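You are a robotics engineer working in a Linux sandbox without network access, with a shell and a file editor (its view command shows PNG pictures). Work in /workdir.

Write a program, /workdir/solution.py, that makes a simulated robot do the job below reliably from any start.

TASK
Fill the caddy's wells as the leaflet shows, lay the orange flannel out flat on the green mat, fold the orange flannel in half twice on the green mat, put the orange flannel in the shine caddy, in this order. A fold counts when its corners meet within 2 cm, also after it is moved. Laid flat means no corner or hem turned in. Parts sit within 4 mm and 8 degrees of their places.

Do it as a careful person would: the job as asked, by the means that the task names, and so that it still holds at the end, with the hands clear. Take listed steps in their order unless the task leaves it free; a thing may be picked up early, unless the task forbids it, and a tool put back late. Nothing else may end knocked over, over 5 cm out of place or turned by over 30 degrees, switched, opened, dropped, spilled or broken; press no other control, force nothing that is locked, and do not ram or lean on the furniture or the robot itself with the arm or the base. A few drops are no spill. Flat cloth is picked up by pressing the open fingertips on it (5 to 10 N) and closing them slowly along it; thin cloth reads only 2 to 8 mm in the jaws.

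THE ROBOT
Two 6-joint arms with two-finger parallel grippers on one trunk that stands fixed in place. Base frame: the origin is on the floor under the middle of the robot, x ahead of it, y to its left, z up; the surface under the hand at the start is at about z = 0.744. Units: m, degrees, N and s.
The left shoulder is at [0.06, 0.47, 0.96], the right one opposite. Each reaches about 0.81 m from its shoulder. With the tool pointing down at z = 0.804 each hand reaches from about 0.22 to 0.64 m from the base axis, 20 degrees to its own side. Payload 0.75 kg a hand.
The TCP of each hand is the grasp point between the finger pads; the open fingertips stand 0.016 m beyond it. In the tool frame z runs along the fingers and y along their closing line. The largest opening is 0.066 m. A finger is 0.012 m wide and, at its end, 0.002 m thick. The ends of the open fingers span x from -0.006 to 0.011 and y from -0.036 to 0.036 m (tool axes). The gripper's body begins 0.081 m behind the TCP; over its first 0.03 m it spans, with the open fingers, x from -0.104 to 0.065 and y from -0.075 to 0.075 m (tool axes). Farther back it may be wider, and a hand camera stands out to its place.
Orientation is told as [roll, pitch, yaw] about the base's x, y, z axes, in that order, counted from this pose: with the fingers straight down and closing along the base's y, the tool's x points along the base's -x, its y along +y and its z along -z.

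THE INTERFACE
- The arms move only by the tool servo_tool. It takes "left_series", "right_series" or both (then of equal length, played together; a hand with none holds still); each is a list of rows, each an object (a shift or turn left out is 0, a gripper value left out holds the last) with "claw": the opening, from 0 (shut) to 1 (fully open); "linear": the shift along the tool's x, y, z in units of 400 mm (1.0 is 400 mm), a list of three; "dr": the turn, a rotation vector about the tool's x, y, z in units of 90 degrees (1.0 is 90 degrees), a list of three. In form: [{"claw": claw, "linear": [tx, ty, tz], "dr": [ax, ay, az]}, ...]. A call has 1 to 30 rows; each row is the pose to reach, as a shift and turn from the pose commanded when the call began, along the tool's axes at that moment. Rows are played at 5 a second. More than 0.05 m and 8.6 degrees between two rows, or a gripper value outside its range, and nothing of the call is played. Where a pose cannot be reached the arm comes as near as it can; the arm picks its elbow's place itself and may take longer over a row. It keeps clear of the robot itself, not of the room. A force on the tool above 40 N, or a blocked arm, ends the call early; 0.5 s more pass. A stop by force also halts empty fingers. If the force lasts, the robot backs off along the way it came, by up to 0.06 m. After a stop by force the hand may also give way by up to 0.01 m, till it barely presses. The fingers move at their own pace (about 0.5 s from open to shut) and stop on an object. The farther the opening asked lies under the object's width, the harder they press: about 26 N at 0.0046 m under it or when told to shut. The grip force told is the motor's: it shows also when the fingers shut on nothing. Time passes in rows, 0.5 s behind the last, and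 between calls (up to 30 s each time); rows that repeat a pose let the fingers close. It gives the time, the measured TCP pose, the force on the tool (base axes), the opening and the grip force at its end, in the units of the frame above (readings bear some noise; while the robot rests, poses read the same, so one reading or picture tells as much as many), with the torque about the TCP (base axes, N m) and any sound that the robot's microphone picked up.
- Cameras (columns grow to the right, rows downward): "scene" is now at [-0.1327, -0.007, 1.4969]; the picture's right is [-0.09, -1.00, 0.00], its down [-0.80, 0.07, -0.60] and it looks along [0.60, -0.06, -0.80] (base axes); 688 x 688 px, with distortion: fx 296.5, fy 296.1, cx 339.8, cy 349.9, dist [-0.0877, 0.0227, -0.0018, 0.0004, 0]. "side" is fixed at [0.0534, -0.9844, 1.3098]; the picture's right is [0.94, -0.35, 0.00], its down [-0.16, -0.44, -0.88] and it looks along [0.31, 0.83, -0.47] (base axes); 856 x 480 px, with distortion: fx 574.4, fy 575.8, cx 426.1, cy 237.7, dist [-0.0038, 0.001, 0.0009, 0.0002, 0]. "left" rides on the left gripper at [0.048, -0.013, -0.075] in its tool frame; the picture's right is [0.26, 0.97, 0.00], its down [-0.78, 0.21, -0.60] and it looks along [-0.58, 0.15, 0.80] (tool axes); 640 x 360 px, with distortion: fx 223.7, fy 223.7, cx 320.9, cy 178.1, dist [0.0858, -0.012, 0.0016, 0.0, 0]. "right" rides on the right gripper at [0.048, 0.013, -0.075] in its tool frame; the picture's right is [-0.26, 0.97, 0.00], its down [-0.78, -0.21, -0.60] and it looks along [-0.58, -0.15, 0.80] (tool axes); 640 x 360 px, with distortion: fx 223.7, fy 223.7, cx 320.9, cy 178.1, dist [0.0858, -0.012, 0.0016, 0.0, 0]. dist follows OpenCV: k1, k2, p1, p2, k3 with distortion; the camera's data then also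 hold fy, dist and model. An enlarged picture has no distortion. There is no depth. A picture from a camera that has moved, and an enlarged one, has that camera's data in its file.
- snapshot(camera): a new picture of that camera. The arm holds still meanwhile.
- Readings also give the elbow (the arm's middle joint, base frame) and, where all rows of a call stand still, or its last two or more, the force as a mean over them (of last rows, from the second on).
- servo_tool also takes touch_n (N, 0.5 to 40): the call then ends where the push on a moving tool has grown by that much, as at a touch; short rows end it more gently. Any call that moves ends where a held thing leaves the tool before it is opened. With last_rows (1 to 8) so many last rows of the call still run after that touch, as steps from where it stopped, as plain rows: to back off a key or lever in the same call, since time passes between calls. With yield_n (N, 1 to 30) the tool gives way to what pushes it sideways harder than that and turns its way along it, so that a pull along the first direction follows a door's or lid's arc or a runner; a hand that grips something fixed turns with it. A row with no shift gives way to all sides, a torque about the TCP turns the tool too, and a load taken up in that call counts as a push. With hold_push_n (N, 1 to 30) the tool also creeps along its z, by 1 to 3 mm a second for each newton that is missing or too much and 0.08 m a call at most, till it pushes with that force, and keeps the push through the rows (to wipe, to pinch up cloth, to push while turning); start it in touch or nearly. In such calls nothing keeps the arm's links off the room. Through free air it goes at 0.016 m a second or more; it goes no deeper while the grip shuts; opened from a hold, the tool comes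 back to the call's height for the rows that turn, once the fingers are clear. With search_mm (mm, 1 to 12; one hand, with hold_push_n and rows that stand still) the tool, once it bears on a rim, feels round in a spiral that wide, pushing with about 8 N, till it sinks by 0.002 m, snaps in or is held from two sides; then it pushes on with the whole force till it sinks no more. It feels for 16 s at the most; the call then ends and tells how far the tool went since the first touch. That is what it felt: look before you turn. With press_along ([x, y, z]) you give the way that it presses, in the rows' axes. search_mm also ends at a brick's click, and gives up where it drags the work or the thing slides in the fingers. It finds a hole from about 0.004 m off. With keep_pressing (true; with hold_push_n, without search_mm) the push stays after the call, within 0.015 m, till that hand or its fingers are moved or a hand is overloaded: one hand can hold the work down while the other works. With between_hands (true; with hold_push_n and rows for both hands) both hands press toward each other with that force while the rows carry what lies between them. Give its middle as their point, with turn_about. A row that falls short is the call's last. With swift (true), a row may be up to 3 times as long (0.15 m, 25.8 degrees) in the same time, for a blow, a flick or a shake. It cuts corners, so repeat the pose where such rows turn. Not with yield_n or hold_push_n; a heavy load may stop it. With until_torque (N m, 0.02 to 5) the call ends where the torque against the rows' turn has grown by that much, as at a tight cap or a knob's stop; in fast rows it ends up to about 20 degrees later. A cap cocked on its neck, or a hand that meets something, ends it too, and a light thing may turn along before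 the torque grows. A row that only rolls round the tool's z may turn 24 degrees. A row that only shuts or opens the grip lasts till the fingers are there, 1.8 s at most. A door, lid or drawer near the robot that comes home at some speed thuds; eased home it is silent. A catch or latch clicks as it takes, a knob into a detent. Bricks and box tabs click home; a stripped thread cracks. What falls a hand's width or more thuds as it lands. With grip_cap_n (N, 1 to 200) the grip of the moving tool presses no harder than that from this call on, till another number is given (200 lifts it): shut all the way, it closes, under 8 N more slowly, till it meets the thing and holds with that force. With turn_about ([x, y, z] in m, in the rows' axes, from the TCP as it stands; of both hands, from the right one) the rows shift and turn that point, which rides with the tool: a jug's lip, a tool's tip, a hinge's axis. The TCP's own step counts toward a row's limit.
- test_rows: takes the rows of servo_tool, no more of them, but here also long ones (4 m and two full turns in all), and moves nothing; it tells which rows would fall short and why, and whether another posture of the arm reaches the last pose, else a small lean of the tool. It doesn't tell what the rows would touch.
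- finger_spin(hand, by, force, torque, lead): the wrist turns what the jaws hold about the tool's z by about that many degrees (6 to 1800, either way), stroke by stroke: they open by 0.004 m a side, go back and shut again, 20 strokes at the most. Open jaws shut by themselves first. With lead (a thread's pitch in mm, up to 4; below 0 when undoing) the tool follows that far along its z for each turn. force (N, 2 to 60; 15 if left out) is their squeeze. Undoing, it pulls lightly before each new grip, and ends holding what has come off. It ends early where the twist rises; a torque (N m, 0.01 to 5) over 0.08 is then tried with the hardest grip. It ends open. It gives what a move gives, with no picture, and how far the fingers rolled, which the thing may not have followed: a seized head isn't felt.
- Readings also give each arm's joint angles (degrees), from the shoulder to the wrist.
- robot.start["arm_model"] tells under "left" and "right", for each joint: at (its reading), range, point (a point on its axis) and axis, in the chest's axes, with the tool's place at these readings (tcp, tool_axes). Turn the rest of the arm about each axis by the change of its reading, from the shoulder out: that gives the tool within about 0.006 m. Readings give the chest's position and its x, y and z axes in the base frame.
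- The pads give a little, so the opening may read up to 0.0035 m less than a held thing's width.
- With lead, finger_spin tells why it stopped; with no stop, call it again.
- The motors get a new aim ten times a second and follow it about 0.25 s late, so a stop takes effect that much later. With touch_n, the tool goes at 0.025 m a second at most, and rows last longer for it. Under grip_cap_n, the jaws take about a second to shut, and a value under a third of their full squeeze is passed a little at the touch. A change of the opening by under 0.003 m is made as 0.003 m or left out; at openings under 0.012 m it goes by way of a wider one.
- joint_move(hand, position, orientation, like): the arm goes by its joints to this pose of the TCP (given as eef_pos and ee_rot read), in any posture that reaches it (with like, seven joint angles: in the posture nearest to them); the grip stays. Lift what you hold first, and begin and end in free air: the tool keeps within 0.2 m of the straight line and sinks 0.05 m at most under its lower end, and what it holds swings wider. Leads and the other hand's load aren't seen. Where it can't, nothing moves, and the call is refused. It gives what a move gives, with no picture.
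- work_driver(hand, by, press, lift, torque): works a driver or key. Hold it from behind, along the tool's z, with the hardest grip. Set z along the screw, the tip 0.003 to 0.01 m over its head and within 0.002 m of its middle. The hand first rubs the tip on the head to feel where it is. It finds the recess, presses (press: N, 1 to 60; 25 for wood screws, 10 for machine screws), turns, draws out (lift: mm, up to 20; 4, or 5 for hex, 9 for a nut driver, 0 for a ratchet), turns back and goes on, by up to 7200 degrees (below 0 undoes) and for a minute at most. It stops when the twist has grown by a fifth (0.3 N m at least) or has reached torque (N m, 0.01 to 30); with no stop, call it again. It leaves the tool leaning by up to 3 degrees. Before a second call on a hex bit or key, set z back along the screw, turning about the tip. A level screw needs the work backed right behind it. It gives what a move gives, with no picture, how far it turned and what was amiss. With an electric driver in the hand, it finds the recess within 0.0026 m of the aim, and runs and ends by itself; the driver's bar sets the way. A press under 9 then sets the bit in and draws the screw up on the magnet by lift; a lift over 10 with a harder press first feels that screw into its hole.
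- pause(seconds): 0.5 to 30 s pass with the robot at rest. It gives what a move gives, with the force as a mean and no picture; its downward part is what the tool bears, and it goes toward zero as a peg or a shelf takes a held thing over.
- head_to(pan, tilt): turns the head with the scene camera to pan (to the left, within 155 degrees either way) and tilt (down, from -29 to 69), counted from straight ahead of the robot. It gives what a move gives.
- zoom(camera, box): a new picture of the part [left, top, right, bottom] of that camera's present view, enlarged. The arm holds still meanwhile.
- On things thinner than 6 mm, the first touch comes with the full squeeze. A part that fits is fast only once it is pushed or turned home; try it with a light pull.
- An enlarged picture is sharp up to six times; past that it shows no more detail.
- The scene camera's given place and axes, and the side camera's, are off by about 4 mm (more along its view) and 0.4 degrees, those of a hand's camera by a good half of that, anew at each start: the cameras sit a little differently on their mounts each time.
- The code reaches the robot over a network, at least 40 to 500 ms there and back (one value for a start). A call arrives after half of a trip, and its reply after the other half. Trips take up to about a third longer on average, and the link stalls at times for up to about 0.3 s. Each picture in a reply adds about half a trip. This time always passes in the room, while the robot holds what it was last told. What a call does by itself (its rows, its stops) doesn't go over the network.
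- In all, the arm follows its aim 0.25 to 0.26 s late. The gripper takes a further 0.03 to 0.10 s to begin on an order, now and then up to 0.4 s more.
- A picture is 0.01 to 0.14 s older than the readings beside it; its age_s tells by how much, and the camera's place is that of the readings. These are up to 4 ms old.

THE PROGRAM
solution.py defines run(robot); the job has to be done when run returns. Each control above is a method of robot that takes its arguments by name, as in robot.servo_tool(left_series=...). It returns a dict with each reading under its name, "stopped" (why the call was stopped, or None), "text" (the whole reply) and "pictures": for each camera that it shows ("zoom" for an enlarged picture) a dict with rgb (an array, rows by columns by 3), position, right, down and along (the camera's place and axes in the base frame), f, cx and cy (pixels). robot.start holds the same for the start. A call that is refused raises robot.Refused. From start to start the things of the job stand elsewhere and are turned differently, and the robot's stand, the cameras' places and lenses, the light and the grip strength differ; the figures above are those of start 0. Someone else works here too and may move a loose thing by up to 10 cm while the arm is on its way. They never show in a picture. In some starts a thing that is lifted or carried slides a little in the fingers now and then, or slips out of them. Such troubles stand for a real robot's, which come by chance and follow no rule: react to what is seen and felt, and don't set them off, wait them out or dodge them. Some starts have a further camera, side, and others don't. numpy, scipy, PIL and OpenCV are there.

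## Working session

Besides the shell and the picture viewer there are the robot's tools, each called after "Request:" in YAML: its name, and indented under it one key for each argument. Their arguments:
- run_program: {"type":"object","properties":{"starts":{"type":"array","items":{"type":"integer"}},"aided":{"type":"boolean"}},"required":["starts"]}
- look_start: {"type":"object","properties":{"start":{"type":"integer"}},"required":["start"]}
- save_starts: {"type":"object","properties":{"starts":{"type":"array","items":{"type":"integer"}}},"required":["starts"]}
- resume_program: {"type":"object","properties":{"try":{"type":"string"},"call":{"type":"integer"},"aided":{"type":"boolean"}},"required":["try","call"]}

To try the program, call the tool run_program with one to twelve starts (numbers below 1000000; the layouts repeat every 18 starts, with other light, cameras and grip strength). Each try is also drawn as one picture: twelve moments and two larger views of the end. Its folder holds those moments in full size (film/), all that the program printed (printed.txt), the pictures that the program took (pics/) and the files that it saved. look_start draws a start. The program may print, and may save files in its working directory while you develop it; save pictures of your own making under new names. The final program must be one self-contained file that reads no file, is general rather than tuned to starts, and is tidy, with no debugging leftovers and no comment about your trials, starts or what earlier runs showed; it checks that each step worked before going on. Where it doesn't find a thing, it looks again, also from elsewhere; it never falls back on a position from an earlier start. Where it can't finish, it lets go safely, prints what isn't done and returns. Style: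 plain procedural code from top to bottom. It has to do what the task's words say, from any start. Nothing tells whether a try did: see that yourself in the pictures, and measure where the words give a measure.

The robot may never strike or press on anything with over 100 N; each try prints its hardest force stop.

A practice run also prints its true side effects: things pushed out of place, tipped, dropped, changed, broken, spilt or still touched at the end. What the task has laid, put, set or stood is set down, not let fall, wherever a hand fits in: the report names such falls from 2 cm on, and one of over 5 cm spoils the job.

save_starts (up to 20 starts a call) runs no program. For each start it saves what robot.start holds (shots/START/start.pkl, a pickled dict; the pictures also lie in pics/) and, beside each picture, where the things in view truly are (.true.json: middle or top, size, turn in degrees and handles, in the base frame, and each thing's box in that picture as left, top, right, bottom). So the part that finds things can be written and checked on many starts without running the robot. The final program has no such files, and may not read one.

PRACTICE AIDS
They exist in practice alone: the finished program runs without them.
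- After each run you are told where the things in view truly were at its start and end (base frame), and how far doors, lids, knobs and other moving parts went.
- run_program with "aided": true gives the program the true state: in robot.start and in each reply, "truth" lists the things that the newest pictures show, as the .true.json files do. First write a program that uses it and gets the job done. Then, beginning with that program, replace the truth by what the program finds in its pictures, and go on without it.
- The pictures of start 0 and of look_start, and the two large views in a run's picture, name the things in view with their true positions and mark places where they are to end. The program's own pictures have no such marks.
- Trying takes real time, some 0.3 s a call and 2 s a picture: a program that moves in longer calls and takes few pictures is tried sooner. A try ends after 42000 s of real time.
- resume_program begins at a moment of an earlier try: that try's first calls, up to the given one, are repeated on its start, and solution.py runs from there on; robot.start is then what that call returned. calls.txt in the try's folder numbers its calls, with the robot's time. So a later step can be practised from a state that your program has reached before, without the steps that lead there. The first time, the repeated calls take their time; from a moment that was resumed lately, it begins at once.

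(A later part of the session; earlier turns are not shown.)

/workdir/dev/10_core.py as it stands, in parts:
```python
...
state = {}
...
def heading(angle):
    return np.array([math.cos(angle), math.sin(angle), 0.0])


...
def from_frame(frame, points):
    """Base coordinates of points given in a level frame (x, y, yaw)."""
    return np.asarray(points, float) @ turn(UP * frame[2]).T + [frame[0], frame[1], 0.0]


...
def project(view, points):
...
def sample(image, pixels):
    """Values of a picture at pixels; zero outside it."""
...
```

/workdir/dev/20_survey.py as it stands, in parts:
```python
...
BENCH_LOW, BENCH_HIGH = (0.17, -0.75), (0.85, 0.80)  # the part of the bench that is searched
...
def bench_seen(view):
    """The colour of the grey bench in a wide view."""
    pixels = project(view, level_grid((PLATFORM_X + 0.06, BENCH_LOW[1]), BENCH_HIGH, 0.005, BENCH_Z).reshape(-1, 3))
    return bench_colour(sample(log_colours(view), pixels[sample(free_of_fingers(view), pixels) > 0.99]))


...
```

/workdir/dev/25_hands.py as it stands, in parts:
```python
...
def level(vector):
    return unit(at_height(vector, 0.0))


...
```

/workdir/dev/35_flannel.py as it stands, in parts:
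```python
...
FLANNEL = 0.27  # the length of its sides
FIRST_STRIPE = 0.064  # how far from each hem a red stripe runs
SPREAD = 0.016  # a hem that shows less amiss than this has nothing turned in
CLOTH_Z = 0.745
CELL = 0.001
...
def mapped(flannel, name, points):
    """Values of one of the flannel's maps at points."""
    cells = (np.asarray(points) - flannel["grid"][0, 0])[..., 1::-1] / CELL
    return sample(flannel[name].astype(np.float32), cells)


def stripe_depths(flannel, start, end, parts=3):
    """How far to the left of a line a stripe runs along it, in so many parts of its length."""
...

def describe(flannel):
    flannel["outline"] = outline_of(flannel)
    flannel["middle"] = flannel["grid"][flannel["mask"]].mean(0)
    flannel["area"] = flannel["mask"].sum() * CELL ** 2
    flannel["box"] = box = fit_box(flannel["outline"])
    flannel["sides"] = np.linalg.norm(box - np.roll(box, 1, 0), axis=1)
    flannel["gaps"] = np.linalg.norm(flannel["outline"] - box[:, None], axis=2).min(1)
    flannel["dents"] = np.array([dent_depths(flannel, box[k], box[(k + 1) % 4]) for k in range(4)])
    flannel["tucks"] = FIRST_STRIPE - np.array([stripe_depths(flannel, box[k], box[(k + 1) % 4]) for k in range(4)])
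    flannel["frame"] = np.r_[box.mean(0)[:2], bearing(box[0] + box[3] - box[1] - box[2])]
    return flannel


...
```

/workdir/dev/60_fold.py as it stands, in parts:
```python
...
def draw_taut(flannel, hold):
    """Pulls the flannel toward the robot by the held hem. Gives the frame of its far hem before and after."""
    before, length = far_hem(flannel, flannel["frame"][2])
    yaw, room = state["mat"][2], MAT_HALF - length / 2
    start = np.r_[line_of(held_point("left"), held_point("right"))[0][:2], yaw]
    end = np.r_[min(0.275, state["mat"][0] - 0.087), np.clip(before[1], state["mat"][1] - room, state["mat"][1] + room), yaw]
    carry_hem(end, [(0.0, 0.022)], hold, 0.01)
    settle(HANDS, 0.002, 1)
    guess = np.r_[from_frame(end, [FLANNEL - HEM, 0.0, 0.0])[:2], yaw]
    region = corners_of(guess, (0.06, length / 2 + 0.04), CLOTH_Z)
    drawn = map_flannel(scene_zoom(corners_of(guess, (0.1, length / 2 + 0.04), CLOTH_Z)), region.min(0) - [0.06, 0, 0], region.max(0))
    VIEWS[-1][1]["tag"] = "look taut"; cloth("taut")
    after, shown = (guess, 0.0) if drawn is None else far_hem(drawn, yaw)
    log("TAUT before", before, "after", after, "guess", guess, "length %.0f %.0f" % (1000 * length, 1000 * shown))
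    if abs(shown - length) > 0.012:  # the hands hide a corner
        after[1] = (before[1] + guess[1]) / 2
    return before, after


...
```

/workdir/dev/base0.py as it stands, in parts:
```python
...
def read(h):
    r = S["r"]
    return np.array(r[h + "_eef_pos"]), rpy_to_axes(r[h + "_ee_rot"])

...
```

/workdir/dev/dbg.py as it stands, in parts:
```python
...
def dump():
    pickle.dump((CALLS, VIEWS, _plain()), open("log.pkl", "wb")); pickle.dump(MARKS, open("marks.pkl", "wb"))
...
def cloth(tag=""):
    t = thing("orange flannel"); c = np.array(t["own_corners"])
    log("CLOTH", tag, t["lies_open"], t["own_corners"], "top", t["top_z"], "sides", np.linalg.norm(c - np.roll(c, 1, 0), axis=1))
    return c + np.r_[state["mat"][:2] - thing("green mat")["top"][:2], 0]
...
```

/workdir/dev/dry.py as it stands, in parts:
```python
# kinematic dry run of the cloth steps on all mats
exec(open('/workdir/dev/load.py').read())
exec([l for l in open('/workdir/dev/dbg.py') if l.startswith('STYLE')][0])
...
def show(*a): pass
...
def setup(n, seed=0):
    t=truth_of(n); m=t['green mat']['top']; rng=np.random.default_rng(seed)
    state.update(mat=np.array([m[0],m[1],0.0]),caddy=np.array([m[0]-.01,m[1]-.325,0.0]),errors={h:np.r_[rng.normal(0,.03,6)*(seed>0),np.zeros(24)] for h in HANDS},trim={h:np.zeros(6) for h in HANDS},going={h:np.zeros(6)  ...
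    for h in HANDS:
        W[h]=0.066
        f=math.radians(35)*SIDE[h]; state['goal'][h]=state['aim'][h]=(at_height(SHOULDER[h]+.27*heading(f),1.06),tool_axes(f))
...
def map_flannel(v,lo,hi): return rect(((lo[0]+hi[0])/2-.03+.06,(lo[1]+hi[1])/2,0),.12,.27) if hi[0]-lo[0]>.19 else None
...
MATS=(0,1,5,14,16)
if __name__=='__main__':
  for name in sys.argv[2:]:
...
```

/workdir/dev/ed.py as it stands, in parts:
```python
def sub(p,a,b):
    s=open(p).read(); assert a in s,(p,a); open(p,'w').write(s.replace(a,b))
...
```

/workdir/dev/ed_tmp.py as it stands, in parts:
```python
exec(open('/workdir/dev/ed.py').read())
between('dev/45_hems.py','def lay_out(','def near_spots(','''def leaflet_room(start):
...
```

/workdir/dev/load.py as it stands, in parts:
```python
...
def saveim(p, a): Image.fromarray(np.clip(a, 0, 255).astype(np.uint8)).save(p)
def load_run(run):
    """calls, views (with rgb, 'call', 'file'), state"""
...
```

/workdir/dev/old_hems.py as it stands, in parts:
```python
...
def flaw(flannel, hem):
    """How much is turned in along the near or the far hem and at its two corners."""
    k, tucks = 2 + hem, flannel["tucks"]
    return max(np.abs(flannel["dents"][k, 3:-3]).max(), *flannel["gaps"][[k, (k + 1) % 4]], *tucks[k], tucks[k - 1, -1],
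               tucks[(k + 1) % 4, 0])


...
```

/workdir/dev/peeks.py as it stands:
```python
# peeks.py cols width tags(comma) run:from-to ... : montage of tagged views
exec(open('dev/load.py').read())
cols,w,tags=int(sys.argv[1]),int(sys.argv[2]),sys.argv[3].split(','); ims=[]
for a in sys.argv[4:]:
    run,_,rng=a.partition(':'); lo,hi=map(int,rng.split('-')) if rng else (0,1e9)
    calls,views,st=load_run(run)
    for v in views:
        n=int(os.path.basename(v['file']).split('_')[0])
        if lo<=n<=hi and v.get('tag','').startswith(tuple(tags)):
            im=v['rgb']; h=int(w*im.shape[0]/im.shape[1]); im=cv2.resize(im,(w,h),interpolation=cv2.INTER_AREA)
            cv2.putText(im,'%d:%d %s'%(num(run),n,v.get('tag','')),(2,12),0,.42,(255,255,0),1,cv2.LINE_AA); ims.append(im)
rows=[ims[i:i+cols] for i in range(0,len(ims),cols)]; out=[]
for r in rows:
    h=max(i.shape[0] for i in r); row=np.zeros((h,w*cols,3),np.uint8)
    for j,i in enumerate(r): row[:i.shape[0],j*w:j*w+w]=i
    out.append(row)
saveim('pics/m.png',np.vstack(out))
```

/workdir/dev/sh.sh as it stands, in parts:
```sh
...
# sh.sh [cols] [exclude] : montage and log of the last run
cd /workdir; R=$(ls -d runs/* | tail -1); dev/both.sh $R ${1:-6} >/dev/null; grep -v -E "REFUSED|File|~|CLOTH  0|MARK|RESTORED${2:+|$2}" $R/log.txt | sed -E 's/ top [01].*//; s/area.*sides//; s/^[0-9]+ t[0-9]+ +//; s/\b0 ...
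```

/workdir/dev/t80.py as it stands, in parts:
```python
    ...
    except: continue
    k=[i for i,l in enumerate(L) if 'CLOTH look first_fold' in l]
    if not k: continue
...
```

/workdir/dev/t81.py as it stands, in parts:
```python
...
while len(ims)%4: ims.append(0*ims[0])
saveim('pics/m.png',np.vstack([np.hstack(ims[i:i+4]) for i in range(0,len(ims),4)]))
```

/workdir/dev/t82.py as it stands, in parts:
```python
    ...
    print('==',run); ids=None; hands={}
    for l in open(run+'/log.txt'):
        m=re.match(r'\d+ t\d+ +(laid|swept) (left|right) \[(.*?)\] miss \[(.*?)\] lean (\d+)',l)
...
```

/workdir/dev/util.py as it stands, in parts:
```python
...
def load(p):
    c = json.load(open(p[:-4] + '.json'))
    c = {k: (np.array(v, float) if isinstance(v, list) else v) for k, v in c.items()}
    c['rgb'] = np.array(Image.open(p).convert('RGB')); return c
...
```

```bash
cd /workdir && cat > dev/t83.py <<'E'
# direct middle stripe in the taut picture
exec(open('dev/load.py').read())
import re,ast
def log(*a): pass
ims=[]
for run in sys.argv[1:]:
    calls,views,st=load_run(run); state.update(st)
    L=open(run+'/log.txt').read()
    lines=[np.array(m.split(),float) for m in re.findall(r'FOLD LINE \[(.*?)\]',L)]
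    tv=[v for v in views if v.get('tag')=='look taut']
    for k,(v,line) in enumerate(zip(tv,lines)):
        if k>1: break
        prev=[w for w in views if w['call']<v['call'] and 'tag' not in w and w['rgb'].shape[0]==688]
        lo,hi=np.array([.26,line[1]-.17,0]),np.array([.57,line[1]+.17,0])
        f=map_flannel(v,lo,hi)
        rgb=sample(v['rgb'].astype(np.float32),project(v,f['grid']))
        im=np.ascontiguousarray(np.clip(rgb,0,255).astype(np.uint8))
        for y in (-.13,.13):
            p=from_frame(line,[0,y,CLOTH_Z]); c=((p-f['grid'][0,0])[1::-1]/CELL).round().astype(int); cv2.circle(im,tuple(int(a) for a in c),2,(0,255,255),-1)
        im=np.ascontiguousarray(im[::-1,::-1]); cv2.putText(im,run[5:],(2,12),0,.42,(255,255,0),1,cv2.LINE_AA); ims.append(im[:305,:335])
        if k==0:
            l,r=from_frame(line,[[-.056,y,CLOTH_Z] for y in (.06,-.06)]); print(run,line,np.round(1000*(stripe_depths(f,l,r,3)-.056)))
while len(ims)%4: ims.append(0*ims[0])
saveim('pics/m.png',np.vstack([np.hstack(ims[i:i+4]) for i in range(0,len(ims),4)]))
E
python3 dev/t83.py runs/108_start{3,5,7,24,1,26}
```

```text
runs/108_start3 [ 0.3882 -0.0549  0.0007] [0. 0. 0.]
runs/108_start5 [0.3863 0.0114 0.0695] [ 1. -1. -1.]
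runs/108_start7 [ 0.3878 -0.0961  0.0327] [ 0.  0. -2.]
runs/108_start24 [0.3775 0.0021 0.0285] [-1. -1. -1.]
runs/108_start1 [ 0.3895 -0.1039  0.0068] [-2. -1. -2.]
runs/108_start26 [ 0.3909  0.0139 -0.1155] [-3. -1.  1.]
```

View /workdir/pics/m.png

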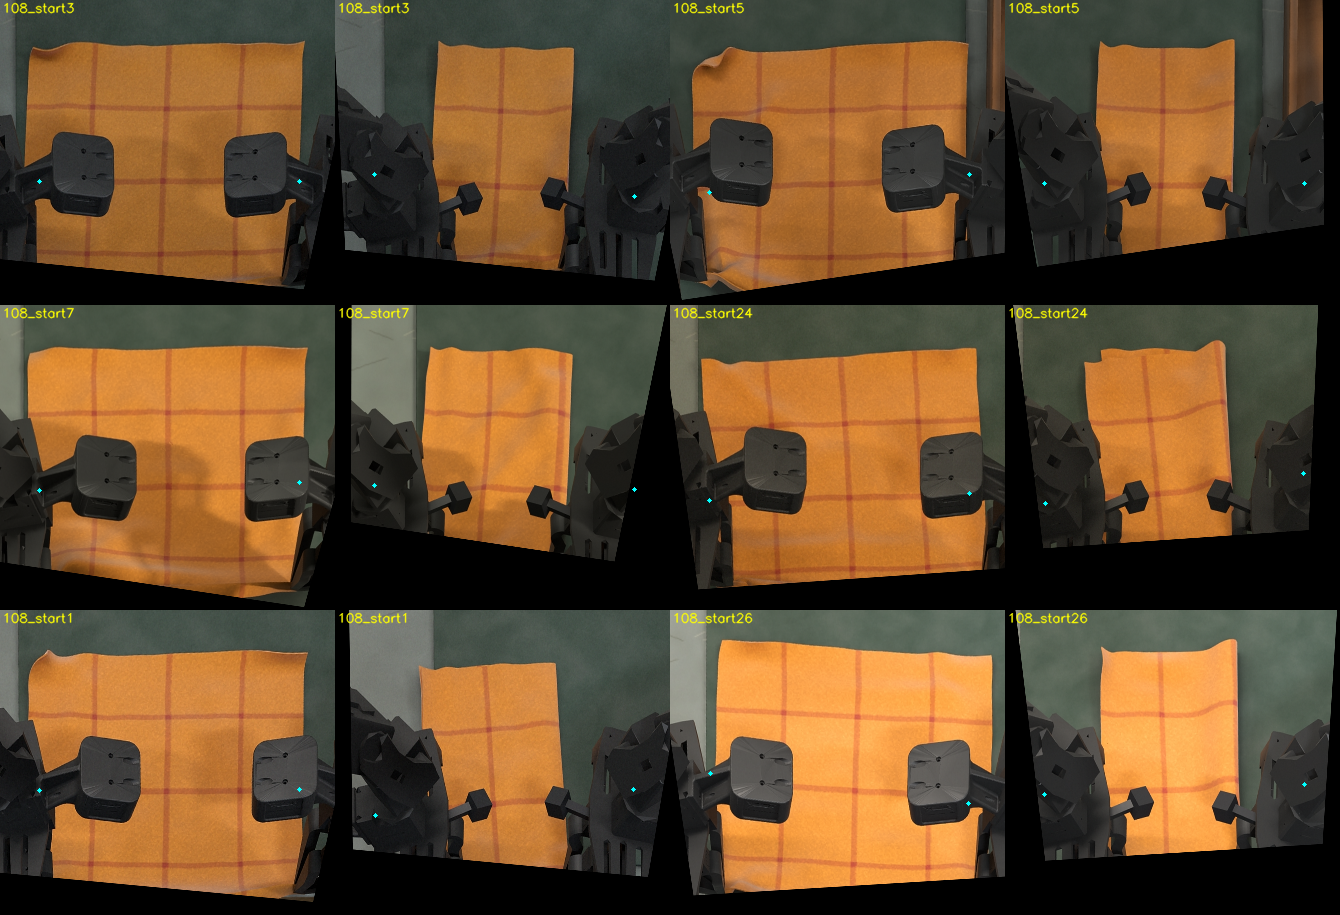

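```bash
cd /workdir && for r in 108_start16 108_start31 107_start22 107_start35; do echo == $r; grep -E "look round|TURN|DRAW|HANG|STROKE|FREE|STOPPED" runs/$r/log.txt | sed -E 's/ N .*//; s/CLOTH look //; s/^[0-9]+ t[0-9]+ //' | cut -c1-105 | tail -32 | paste -sd'|' | sed 's/|round/\nround/g' | cut -c1-260; done; python3 dev/peeks.py 7 228 "look round" runs/108_start16 runs/108_start31 runs/107_start22 runs/107_start35
```

```text
== 108_start16
STOPPED servo_tool stopped in row 1 (right hand): the force on the tool passed its limit at 42|STOPPED servo_tool stopped in row 7 (right hand): the force on the tool passed its limit at 41|STOPPED servo_tool stopped in row 3 (right hand): it sank and bears ag
round0 A 0.369 S [174. 133. 148. 240.] G [12.  4. 28. 28.]|MARK look round0|DRAW left [0.6174 0.3019 0.745 ] 52 [ 0.3677 -0.0394  0.774 ]
round1 A 0.605 S [159. 260. 226. 197.] G [ 8. 15.  0.  2.]|MARK look round1|TURN left 18 18 246 [0.3789 0.1492 0.3403 0.0075] span 0.206|STOPPED servo_tool stopped in row 2 (left hand): the held thing left the tool; the commanded pose is now |STOPPED servo_too
round2 A 0.594 S [157. 249. 220. 204.] G [2. 6. 2. 2.]|MARK look round2|TURN left 18 18 215 [0.4615 0.1772 0.3091 0.1151] span 0.170
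round3 A 0.687 S [157. 251. 244. 243.] G [ 3. 16.  2.  1.]|MARK look round3|HANG OUT right [ 0.379 -0.073  0.745]
round4 A 0.307 S [169. 163. 156. 124.] G [ 8. 42. 11. 20.]|MARK look round4|TURN left 18 18 202 [0.3644 0.1878 0.3263 0.046 ] span 0.162
round5 A 0.528 S [250. 172. 173. 236.] G [41.  1. 31.  3.]|MARK look round5|DRAW left [0.4782 0.0128 0.745 ] -14 [ 0.3677 -0.0394  0.774 ]
round6 A 0.753 S [290. 187. 258. 337.] G [23.  1. 75. 13.]|MARK look round6|TURN left 18 18 246 [ 0.3667 -0.0807  0.571  -0.1059] span 0.206|FREE [-0.0071  0.1233 -0.0062 -0.1468] flaw 0.021|FREE [-0.0046  0.1385 -0.005  -0.1327] flaw 0.022
== 108_start31
STOPPED servo_tool stopped in row 3 (right hand): the held thing left the tool; the commanded pose is now|STOPPED servo_tool stopped in row 3 (right hand): it sank and bears again, or is held from two sides; the
round0 A 0.336 S [136. 166. 213. 145.] G [22. 18. 37.  6.]|MARK look round0|DRAW left [0.5464 0.1723 0.745 ] 46 [ 0.3332 -0.04    0.774 ]
round1 A 0.774 S [192. 288. 261. 250.] G [23. 45.  3.  3.]|MARK look round1|TURN left 18 18 262 [ 0.3155  0.1142  0.3326 -0.0914] span 0.219|FREE [ 0.0503  0.1685  0.0329 -0.0963] flaw 0.006|FREE [-0.0191  0.1371 -0.0285 -0.1363] flaw 0.005
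round2 A 0.996 S [268. 274. 276. 270.] G [46.  6.  1.  1.]|MARK look round2|TURN left 18 18 271 [ 0.3197  0.0595  0.2999 -0.1712] span 0.232|FREE [ 0.0127  0.1225 -0.006  -0.1178] flaw 0.020|FREE [ 0.0154  0.1214  0.0043 -0.1253] flaw 0.018
round3 A 1.013 S [277. 272. 272. 275.] G [ 6. 40.  1.  1.]|MARK look round3|STROKE left [0.3586 0.0629 0.745 ] 223 0
round4 A 1.023 S [278. 272. 273. 276.] G [ 5. 36.  0.  2.]|MARK look round4|STROKE left [0.3526 0.0701 0.745 ] 223 0
round5 A 1.020 S [279. 269. 274. 277.] G [ 5. 37.  0.  2.]|MARK look round5|STROKE left [0.3555 0.0697 0.745 ] 222 0
round6 A 1.014 S [279. 267. 272. 277.] G [ 6. 36.  1.  2.]|MARK look round6|TURN left 18 18 231 [ 0.3358  0.0284  0.3205 -0.1622] span 0.192|FREE [ 0.0166  0.1512 -0.0122 -0.1024] flaw 0.029|FREE [ 0.0103  0.1547 -0.006  -0.121 ] flaw 0.010
== 107_start22
TURN left 18 18 219 [ 0.4691  0.139   0.3885 -0.0233] span 0.181|FREE [ 0.021   0.1304 -0.0068 -0.1012] flaw 0.026|FREE [ 0.0338  0.1241  0.0002 -0.1159] flaw 0.021
round3 A 0.857 S [215. 252. 248. 292.] G [ 5. 22. 13.  4.]|MARK look round3|TURN left 40 18 262 [ 0.3911 -0.0057  0.3535 -0.2002] span 0.201|FREE [ 0.0005  0.1629 -0.0111 -0.1099] flaw 0.004|FREE [ 0.0033  0.1347 -0.0067 -0.1394] flaw 0.005
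round4 A 1.036 S [270. 271. 277. 287.] G [28.  2.  5.  6.]|MARK look round4|TURN left 18 18 269 [ 0.3441  0.0056  0.3414 -0.2236] span 0.229|FREE [ 0.0167  0.145  -0.0131 -0.1223] flaw 0.029|FREE [ 0.0148  0.1335 -0.0166 -0.132 ] flaw 0.028
round5 A 1.020 S [273. 264. 271. 291.] G [ 7. 24. 10.  4.]|MARK look round5|STROKE right [0.3838 0.0328 0.745 ] 39 0
round6 A 1.025 S [274. 264. 272. 290.] G [ 7. 24.  9.  5.]|MARK look round6|STROKE right [0.3844 0.0336 0.745 ] 39 0
round7 A 1.010 S [277. 258. 267. 293.] G [ 8. 18. 12.  5.]|MARK look round7|STROKE right [0.39   0.0268 0.745 ] 39 0
round8 A 1.002 S [278. 252. 267. 295.] G [ 8. 15. 13.  5.]|MARK look round8|TURN left 18 18 225 [ 0.386  -0.0331  0.3486 -0.2105] span 0.185|FREE [ 0.0068  0.1768 -0.0121 -0.098 ] flaw 0.008|FREE [ 0.0018  0.1319 -0.0049 -0.1442] flaw 0.009
round9 A 0.947 S [267. 256. 277. 249.] G [7. 7. 5. 2.]|MARK look round9|TURN left 18 18 271 [ 0.3479  0.0007  0.3434 -0.2303] span 0.232|FREE [ 0.026   0.1455 -0.0005 -0.1254] flaw 0.025|FREE [ 0.0218  0.1365  0.001  -0.1355] flaw 0.028
== 107_start35
FREE [ 0.02    0.0914 -0.0169 -0.1318] flaw 0.031
round4 A 0.904 S [252. 275. 225. 278.] G [2. 4. 3. 6.]|MARK look round4|TURN left 18 18 269 [ 0.4241  0.0903  0.3509 -0.0978] span 0.224|FREE [ 0.0512  0.1906  0.0036 -0.0446] flaw 0.021|FREE [ 0.0517  0.1246  0.0024 -0.1188] flaw 0.015|STOPPED servo_tool stop
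round5 A 0.838 S [212. 254. 259. 277.] G [ 6. 11.  7.  5.]|MARK look round5|TURN left 18 18 225 [ 0.418  -0.0118  0.4062 -0.1966] span 0.186|FREE [ 0.0078  0.1294  0.0372 -0.106 ] flaw 0.025|FREE [ 0.0045  0.1135 -0.0044 -0.1151] flaw 0.029
round6 A 0.919 S [252. 273. 234. 282.] G [11.  7.  4.  0.]|MARK look round6|TURN left 54 18 229 [ 0.3724 -0.0449  0.371  -0.1997] span 0.155|FREE [ 0.0019  0.1384  0.0101 -0.1084] flaw 0.016|FREE [-0.0046  0.1186  0.0063 -0.1285] flaw 0.016
round7 A 0.840 S [209. 254. 263. 279.] G [17. 16.  4.  5.]|MARK look round7|TURN left 18 18 225 [ 0.3591 -0.0238  0.369  -0.2078] span 0.185|FREE [ 0.0146  0.1376  0.0005 -0.0983] flaw 0.024|FREE [ 0.0203  0.1311  0.0008 -0.1159] flaw 0.016
round8 A 0.929 S [248. 266. 245. 287.] G [8. 5. 4. 4.]|MARK look round8|TURN left 43 18 240 [ 0.3774 -0.0221  0.3606 -0.1972] span 0.176|FREE [ 0.0185  0.1379 -0.0086 -0.0903] flaw 0.033|FREE [ 0.0053  0.1652 -0.0109 -0.101 ] flaw 0.011
round9 A 1.035 S [272. 259. 280. 286.] G [ 2. 10.  6.  2.]|MARK look round9|TURN left 18 18 230 [ 0.3646  0.0066  0.3517 -0.1829] span 0.191|FREE [ 0.014   0.1662 -0.013  -0.1066] flaw 0.011|FREE [ 0.0138  0.1462 -0.0046 -0.1289] flaw 0.005
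```

View /workdir/pics/m.png

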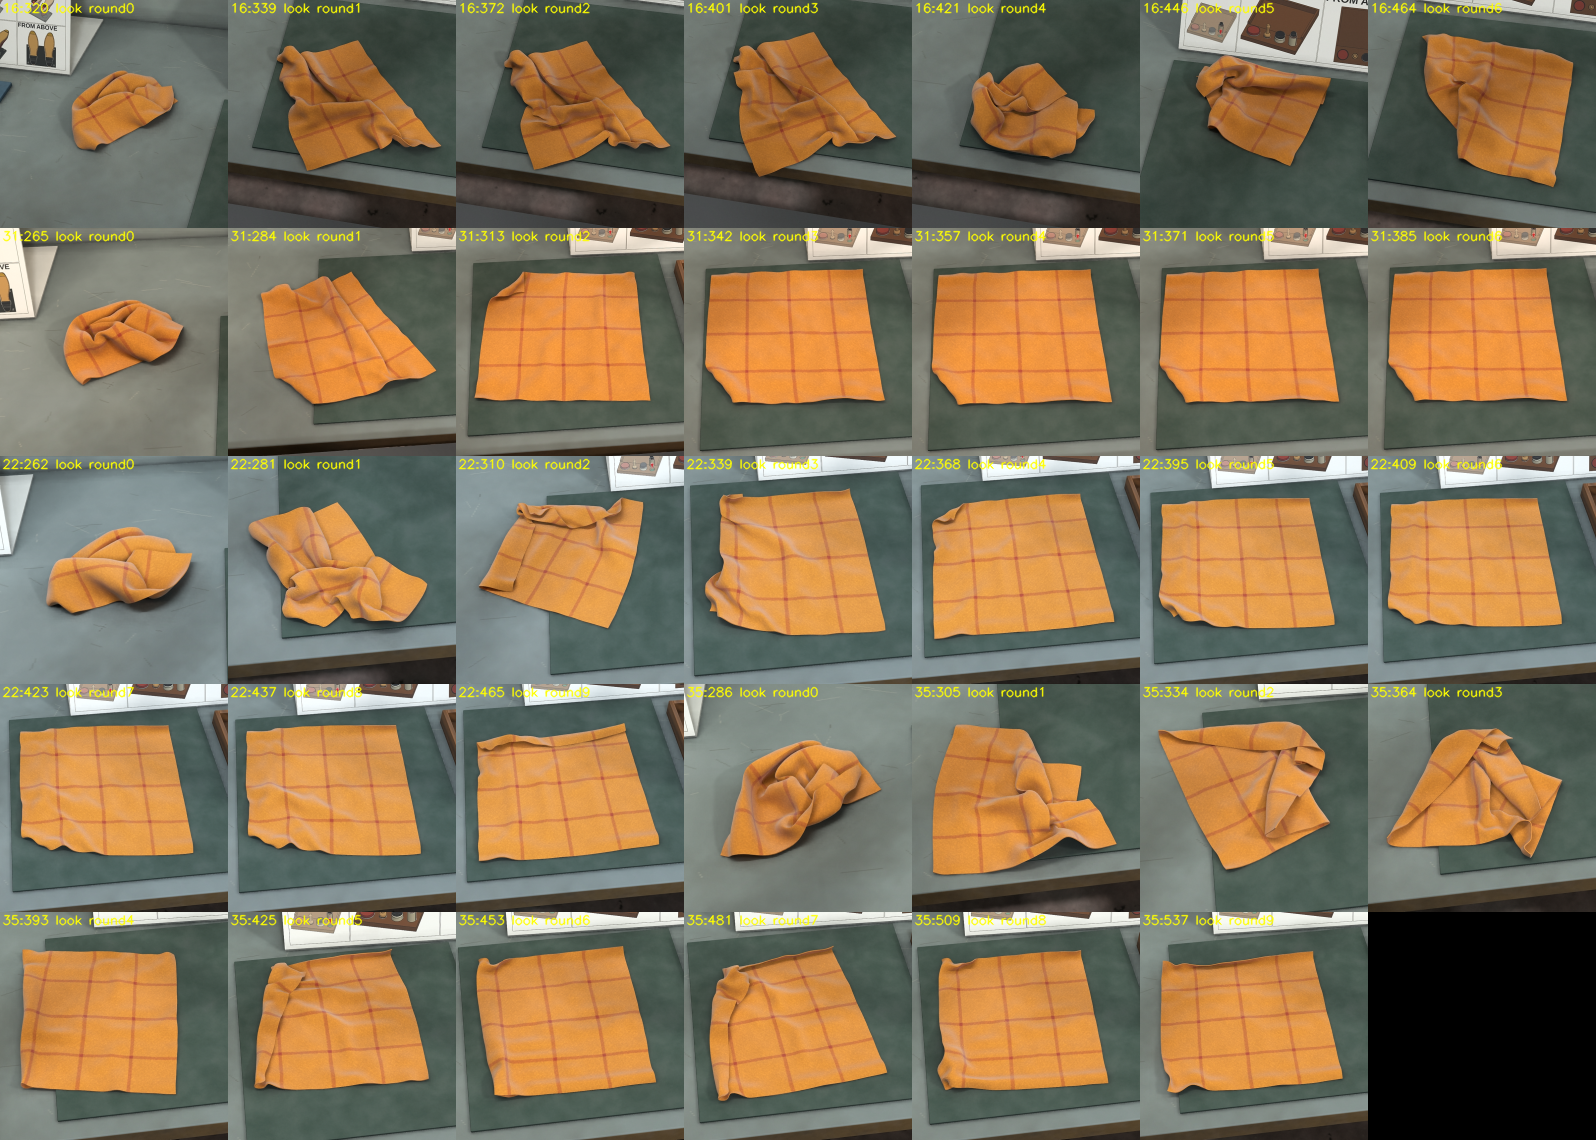

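```bash
cd /workdir
cat > dev/t84.py <<'E'
# nominal square from the stripes, on saved rounds
exec(open('dev/load.py').read())
import re,ast
def log(*a): pass
def rounds(run):
    calls,views,st=load_run(run); state.update(st)
    for i,v in enumerate(views):
        if v.get('tag','').startswith('look round'):
            wide=views[i-1]; state['bench']=bench_seen(wide)
            rough=map_flannel(wide,BENCH_LOW,BENCH_HIGH,.003); p=rough['grid'][rough['mask']]
            f=describe(map_flannel(v,p.min(0)-.025,p.max(0)+.025)); f['tag']=run[5:]+' '+v['tag'][10:]
            f['rgb']=np.clip(sample(v['rgb'].astype(np.float32),project(v,f['grid'])),0,255).astype(np.uint8)
            t=v['truth']; f['true']=np.array(t['orange flannel']['own_corners'])+np.r_[state['mat'][:2]-t['green mat']['top'][:2],0]; f['open']=t['orange flannel']['lies_open']
            yield f
if __name__=='__main__':
    out=[]
    for run in sys.argv[1:]:
        try: out+=[f for f in rounds(run) if f['area']>.55*FLANNEL**2]
        except Exception as e: print(run,repr(e)[:80])
    for f in out:
        for k in ('warmth','stripes','grid'): f[k]=f[k].astype(np.float32)
    pickle.dump(out,open('/tmp/rounds.pkl','wb')); print(len(out))
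E
python3 dev/t84.py runs/108_* runs/107_* runs/101_* runs/100_*
```

```text
152
```

```bash
cd /workdir && cat dev/ed.py && python3 - <<'E'
exec(open('dev/ed.py').read())
sub('dev/35_flannel.py','''def describe(flannel):''','''def middle_line(flannel, bearings):
    """The middle one of the three stripes that run across one of these bearings, and how clearly they show."""
    points = flannel["grid"][flannel["mask"]][::3] - flannel["middle"]
    redness = np.clip(flannel["stripes"][flannel["mask"]][::3], -0.03, 0.15)
    found = []
    for angle in bearings:
        bins = np.clip(np.round(points @ heading(angle) / CELL).astype(int) + 150, 0, 300)
        profile = gaussian_filter1d(np.bincount(bins, redness, 301), 1.5) - gaussian_filter1d(np.bincount(bins, redness, 301), 8)
        comb = sum(profile[150 + step - 37:150 + step + 38] for step in round(STRIPE_STEP / CELL) * np.array([-1, 0, 1]))
        found.append((comb.max() / redness.size / redness.std(), angle, (comb.argmax() - 37) * CELL + flannel["middle"] @ heading(angle)))
    clearness, angle, offset = max(found)
    return np.r_[heading(angle)[:2], -offset], clearness


def fit_square(flannel):
    """Where the stripes say that the corners of a nearly open flannel belong, in the order of its box; and how clearly."""
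    lines, clearness = zip(*(middle_line(flannel, flannel["frame"][2] + np.radians(about + np.arange(-20, 20, 0.5))) for about in (0, 90)))
    meets = np.array([np.cross(lines[0] - [0, 0, ahead * FLANNEL / 2], lines[1] - [0, 0, left * FLANNEL / 2])
                      for ahead, left in ((1, 1), (-1, 1), (-1, -1), (1, -1))])
    return np.c_[meets[:, :2] / meets[:, 2:], [CLOTH_Z] * 4], min(clearness)


def flaws_of(flannel):
    """The places just inside the hems that lie bare, worst first: each with how far the flannel is from it, and which way."""
    square, _ = fit_square(flannel)
    inner = square + 0.01 * np.array([level(square.mean(0) - corner) for corner in square])
    flaws = []
    for place in np.linspace(inner, np.roll(inner, -1, 0), 4, endpoint=False).reshape(-1, 3):
        offsets = place - flannel["outline"]
        distances = np.linalg.norm(offsets, axis=1)
        if mapped(flannel, "mask", place) < 0.5:
            flaws.append((distances.min(), place, level(offsets[distances < distances.min() + 0.002].mean(0))))
    return sorted(flaws, key=lambda flaw: -flaw[0])


def describe(flannel):''')
sub('dev/35_flannel.py','''SPREAD = 0.016''','''STRIPE_STEP = 0.075
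SPREAD = 0.016''')
E
cat > dev/t85.py <<'E'
exec(open('dev/load.py').read())
def log(*a): pass
F=pickle.load(open('/tmp/rounds.pkl','rb')); ims=[]
for f in F:
    sq,cl=fit_square(f); fl=flaws_of(f); f['cl']=cl; f['fl']=fl; f['sq']=sq
a,b=int(sys.argv[1]),int(sys.argv[2])
F.sort(key=lambda f:f['area'])
for f in F[a:b:int(sys.argv[3])]:
    im=np.ascontiguousarray(f['rgb']); px=lambda p:tuple(int(round(v)) for v in ((p-f['grid'][0,0])[1::-1]/CELL))
    cv2.polylines(im,[np.array([px(p) for p in f['sq']])],True,(0,255,255),1)
    for d,p,w in f['fl'][:2]: cv2.line(im,px(p),px(p-(2*d+.015)*w),(255,255,255),1)
    im=cv2.resize(np.ascontiguousarray(im[::-1,::-1]),(228,228),interpolation=cv2.INTER_AREA)
    cv2.putText(im,'%s A%.2f c%.0f d%.0f'%(f['tag'].replace('_start',':'),f['area']/FLANNEL**2,1000*f['cl'],1000*f['fl'][0][0] if f['fl'] else 0),(2,12),0,.42,(255,255,0),1,cv2.LINE_AA); ims.append(im)
while len(ims)%7: ims.append(0*ims[0])
saveim('pics/m.png',np.vstack([np.hstack(ims[i:i+7]) for i in range(0,len(ims),7)]))
print(np.round([f['area']/FLANNEL**2 for f in F[::8]],2))
E
python3 dev/t85.py 18 102 2
```

```text
def sub(p,a,b):
    s=open(p).read(); assert a in s,(p,a); open(p,'w').write(s.replace(a,b))
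def between(p,a,b,new):
    s=open(p).read(); i=s.index(a); j=s.index(b,i) if b else len(s); open(p,'w').write(s[:i]+new+s[j:])
[0.56 0.63 0.69 0.72 0.76 0.8  0.84 0.87 0.93 0.95 1.   1.02 1.03 1.04 1.04 1.05 1.05 1.05 1.06]
```

View /workdir/pics/m.png

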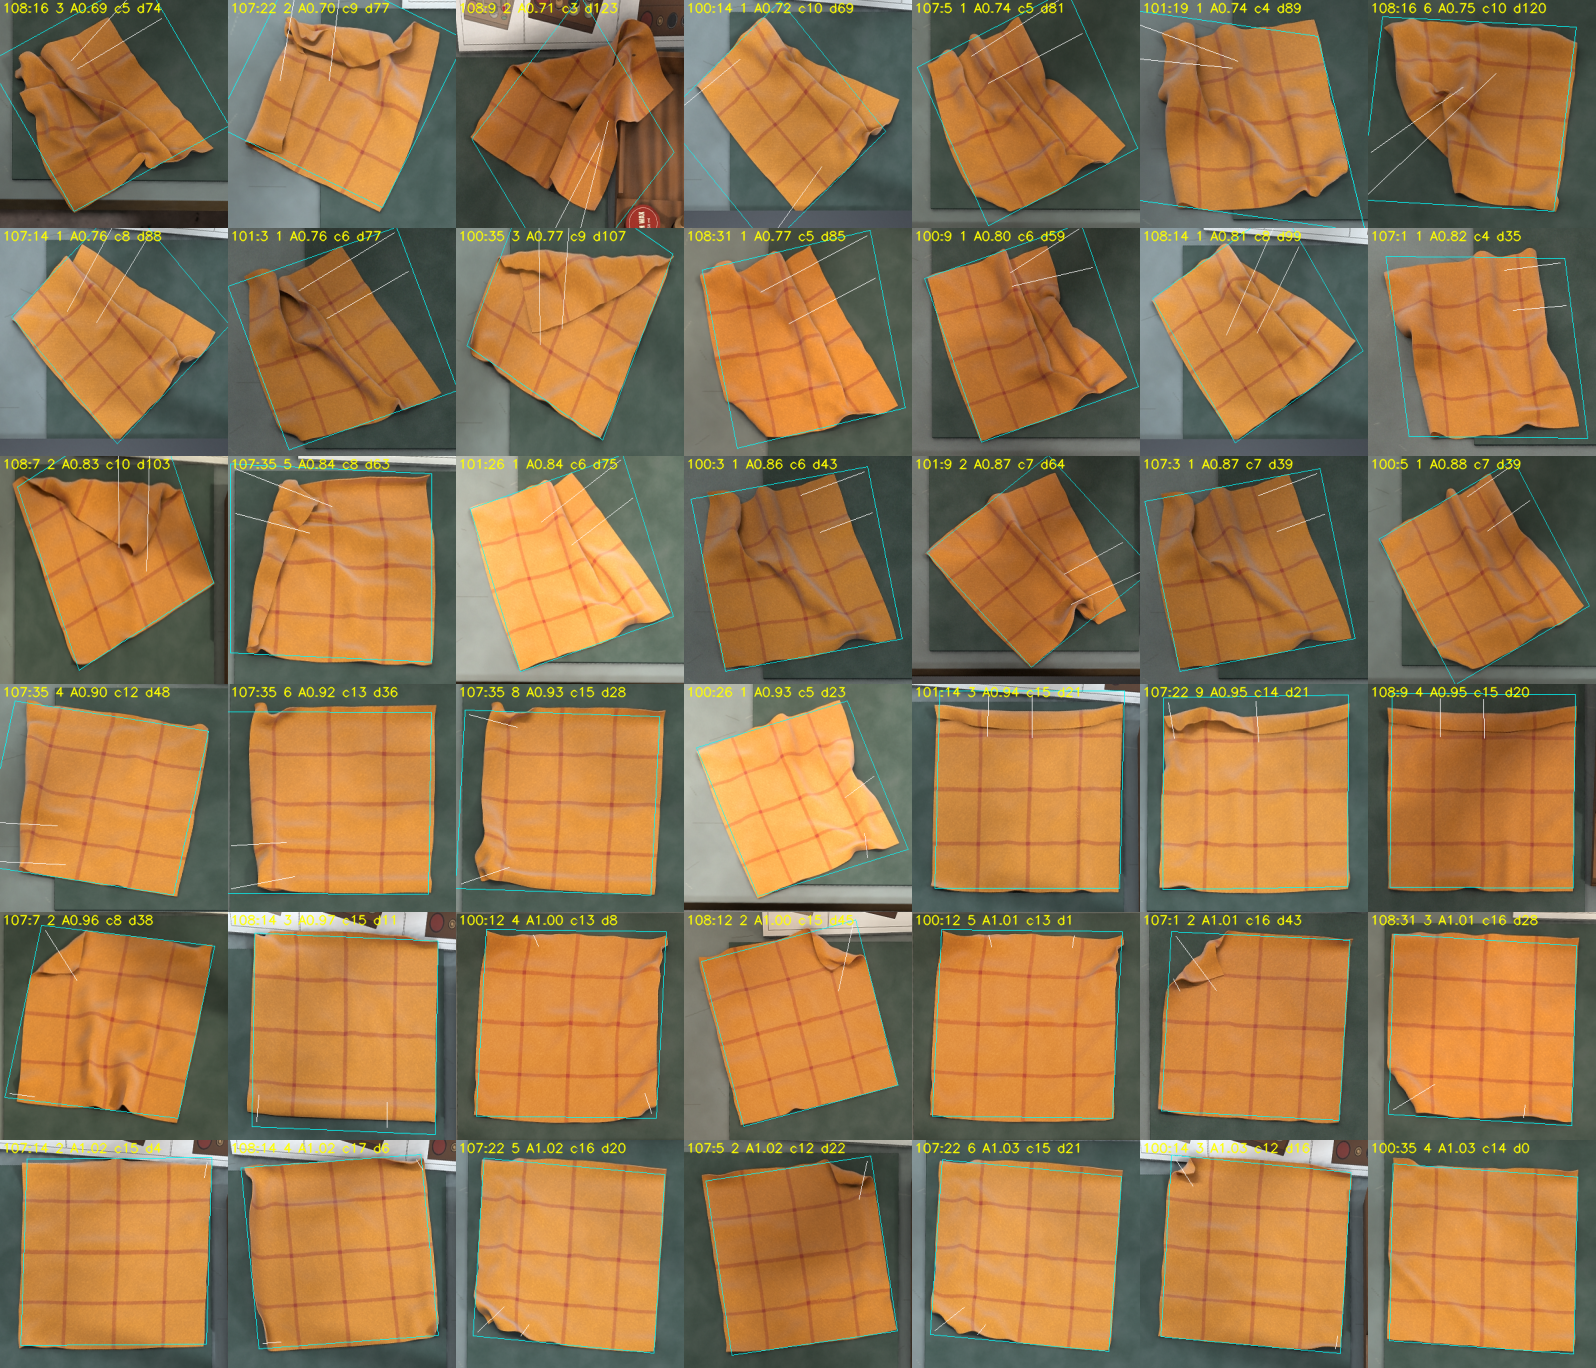

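```bash
cd /workdir && cat > dev/t86.py <<'E'
exec(open('dev/load.py').read())
def log(*a): pass
F=pickle.load(open('/tmp/rounds.pkl','rb')); rows=[]; O=[]
for f in F:
    if f['area']<.97*FLANNEL**2: continue
    sq,cl=fit_square(f); fl=flaws_of(f)
    for k in range(4):
        t=f['true'][np.linalg.norm(f['true'][:,:2]-sq[k,:2],axis=1).argmin()]
        inw=(t-sq[k])@level(sq.mean(0)-sq[k]); d=max([x[0] for x in fl if np.linalg.norm(x[1]-sq[k])<.02],default=0)
        g=np.linalg.norm(f['outline']-sq[k],axis=1).min()*(1 if mapped(f,'mask',sq[k])<.5 else -1)
        rows.append((k,1000*inw,1000*(t[2]-.744),1000*f['gaps'][k],1000*d,1000*g))
    O.append((f['open'],round(f['area']/FLANNEL**2,2),round(1000*max([x[0] for x in fl if np.linalg.norm(x[1]-sq,axis=1).min()>.02],default=0))))
R=np.array(rows)
for name,ks in (('far',(0,3)),('near',(1,2))):
    r=R[np.isin(R[:,0],ks)]; print(name,'(inward z | gap deficit sqgap)')
    ok=(r[:,1]<6)&(r[:,2]<8); print(' flat n',ok.sum(),'gap',np.percentile(r[ok,3],(50,90,100)).round(),'sq',np.percentile(r[ok,5],(10,50,90,100)).round())
    r=r[~ok]; r=r[np.argsort(r[:,1])]; r=r[r[:,1]<45]
    print(' '+'  '.join('%.0f,%.0f|%.0f,%.0f,%.0f'%tuple(x[1:]) for x in r[::(3 if name=='far' else 1)]))
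print(sorted(O)[::3])
E
python3 dev/t86.py
```

```text
far (inward z | gap deficit sqgap)
 flat n 34 gap [ 7. 10. 13.] sq [-3.  1.  5.  6.]
 -4,10|1,0,-7  -2,10|3,0,-1  -1,12|1,0,-5  -0,14|0,0,-3  0,13|2,0,-2  1,13|2,0,-1  1,14|4,0,-1  2,17|1,0,-6  2,10|2,0,3  3,13|2,0,-0  3,14|2,0,-3  4,14|2,0,2  4,13|1,0,-0  4,15|4,0,-3  5,14|5,0,-0  5,13|3,0,-0  5,15|0,0,-2  6,15|1,0,-4  7,14|9,0,2  7,13|3,0,-0  8,13|6,0,-1  8,13|5,0,1  8,13|6,0,-0  9,17|5,0,3  9,14|7,0,-1  10,13|7,0,2  10,20|0,0,-3  11,6|6,0,3  12,11|1,0,5  13,16|1,0,-0  13,15|3,0,3  15,20|9,0,4  16,24|6,1,5  22,21|2,0,3  29,20|5,0,6  35,3|13,7,17
near (inward z | gap deficit sqgap)
 flat n 104 gap [ 3.  6. 13.] sq [-2.  1.  4.  6.]
 -8,8|7,0,-0  -7,8|7,0,-0  -7,8|6,0,-1  -6,8|5,0,-0  -5,10|14,0,1  -5,9|9,0,-1  -5,9|10,0,2  -5,10|10,0,1  -5,8|6,0,-1  -4,8|6,0,-0  -3,9|9,0,2  -3,9|10,0,2  -3,11|12,0,5  -2,8|5,0,-1  -2,11|5,0,1  -1,8|5,0,1  -1,11|5,0,2  -1,11|5,0,2  1,9|6,0,4  3,9|1,0,6  3,10|10,0,8  4,14|11,0,3  4,12|1,4,10  6,14|12,0,5  6,1|5,0,4  6,15|12,0,9  7,12|9,2,9  7,16|13,1,11  7,9|6,0,8  8,10|9,0,9  11,18|14,6,12  12,18|14,4,12  12,18|16,4,14  14,16|17,15,23  18,15|18,7,16  19,1|13,0,9  20,1|23,8,17  23,1|4,11,19  23,1|1,10,17  24,2|18,4,13  29,1|24,20,30  33,1|24,21,31  39,1|18,26,34  42,1|15,31,40
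[(0.91, np.float64(0.97), 10), (0.93, np.float64(1.02), 0), (0.94, np.float64(1.0), 1), (0.95, np.float64(1.01), 9), (0.95, np.float64(1.02), 3), (0.96, np.float64(1.01), 1), (0.96, np.float64(1.02), 0), (0.96, np.float64(1.03), 0), (0.96, np.float64(1.04), 0), (0.96, np.float64(1.05), 0), (0.97, np.float64(1.02), 0), (0.97, np.float64(1.04), 0), (0.97, np.float64(1.04), 0), (0.97, np.float64(1.04), 0), (0.97, np.float64(1.05), 0), (0.97, np.float64(1.05), 0), (0.97, np.float64(1.05), 0), (0.98, np.float64(1.04), 0), (0.98, np.float64(1.05), 0), (0.98, np.float64(1.05), 0), (0.98, np.float64(1.05), 0), (0.98, np.float64(1.05), 0), (0.98, np.float64(1.06), 0), (0.99, np.float64(1.05), 0), (0.99, np.float64(1.07), 0), (1.0, np.float64(1.07), 0)]
```

```bash
cd /workdir && cat > dev/t87.py <<'E'
exec(open('dev/load.py').read())
def log(*a): pass
F=pickle.load(open('/tmp/rounds.pkl','rb')); rows=[]
for f in F:
    if f['area']<.97*FLANNEL**2: continue
    sq,cl=fit_square(f)
    f['shade']=gaussian_filter1d(gaussian_filter1d(np.log(f['rgb'][...,1]+1.),1,axis=0),1,axis=1)
    inner=cv2.erode(f['mask'].astype(np.uint8),np.ones((7,7),np.uint8))>0
    for k in range(4):
        t=f['true'][np.linalg.norm(f['true'][:,:2]-sq[k,:2],axis=1).argmin()]
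        inw=(t-sq[k])@level(sq.mean(0)-sq[k])
        near=inner&(np.linalg.norm(f['grid']-sq[k],axis=2)<.045)
        if near.sum()<50: continue
        v=f['shade'][near]; w=f['warmth'][near]
        rows.append((k,1000*inw,1000*(t[2]-.744),100*(np.percentile(v,99)-np.percentile(v,1)),100*(np.median(f['warmth'][f['mask']])-np.percentile(w,2))))
R=np.array(rows)
for name,ks in (('far',(0,3)),('near',(1,2))):
    r=R[np.isin(R[:,0],ks)]
    for lo,hi,z0,z1 in ((-20,6,0,6),(-20,6,6,11),(-20,8,11,30),(8,14,0,30),(14,50,0,30)):
        s=r[(r[:,1]>lo)&(r[:,1]<=hi)&(r[:,2]>=z0)&(r[:,2]<z1)]
        if len(s): print(name,(lo,hi,z0,z1),len(s),'shade',np.percentile(s[:,3],(0,25,50,75,100)).round(),'warm',np.percentile(s[:,4],(0,25,50,75,100)).round())
E
python3 dev/t87.py
```

```text
far (-20, 6, 0, 6) 29 shade [ 6. 10. 14. 20. 30.] warm [-2. 14. 24. 30. 39.]
far (-20, 6, 6, 11) 14 shade [ 8. 14. 23. 36. 45.] warm [ 2. 11. 15. 32. 45.]
far (-20, 8, 11, 30) 51 shade [18. 28. 38. 59. 78.] warm [-6.  7.  8. 12. 43.]
far (8, 14, 0, 30) 28 shade [10. 28. 38. 49. 79.] warm [ 3.  8.  9. 14. 41.]
far (14, 50, 0, 30) 16 shade [  9.  42.  63.  87. 100.] warm [-2. 10. 17. 25. 47.]
near (-20, 6, 0, 6) 93 shade [ 4.  6.  7.  9. 27.] warm [-4.  2.  7. 19. 46.]
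near (-20, 6, 6, 11) 28 shade [ 6.  8.  9. 10. 19.] warm [ 4. 26. 28. 33. 47.]
near (-20, 8, 11, 30) 10 shade [ 8. 14. 14. 18. 39.] warm [11. 19. 24. 42. 54.]
near (8, 14, 0, 30) 3 shade [20. 33. 46. 47. 48.] warm [-4. -3. -3. 15. 32.]
near (14, 50, 0, 30) 10 shade [10. 14. 16. 27. 70.] warm [ 7. 20. 30. 40. 50.]
```

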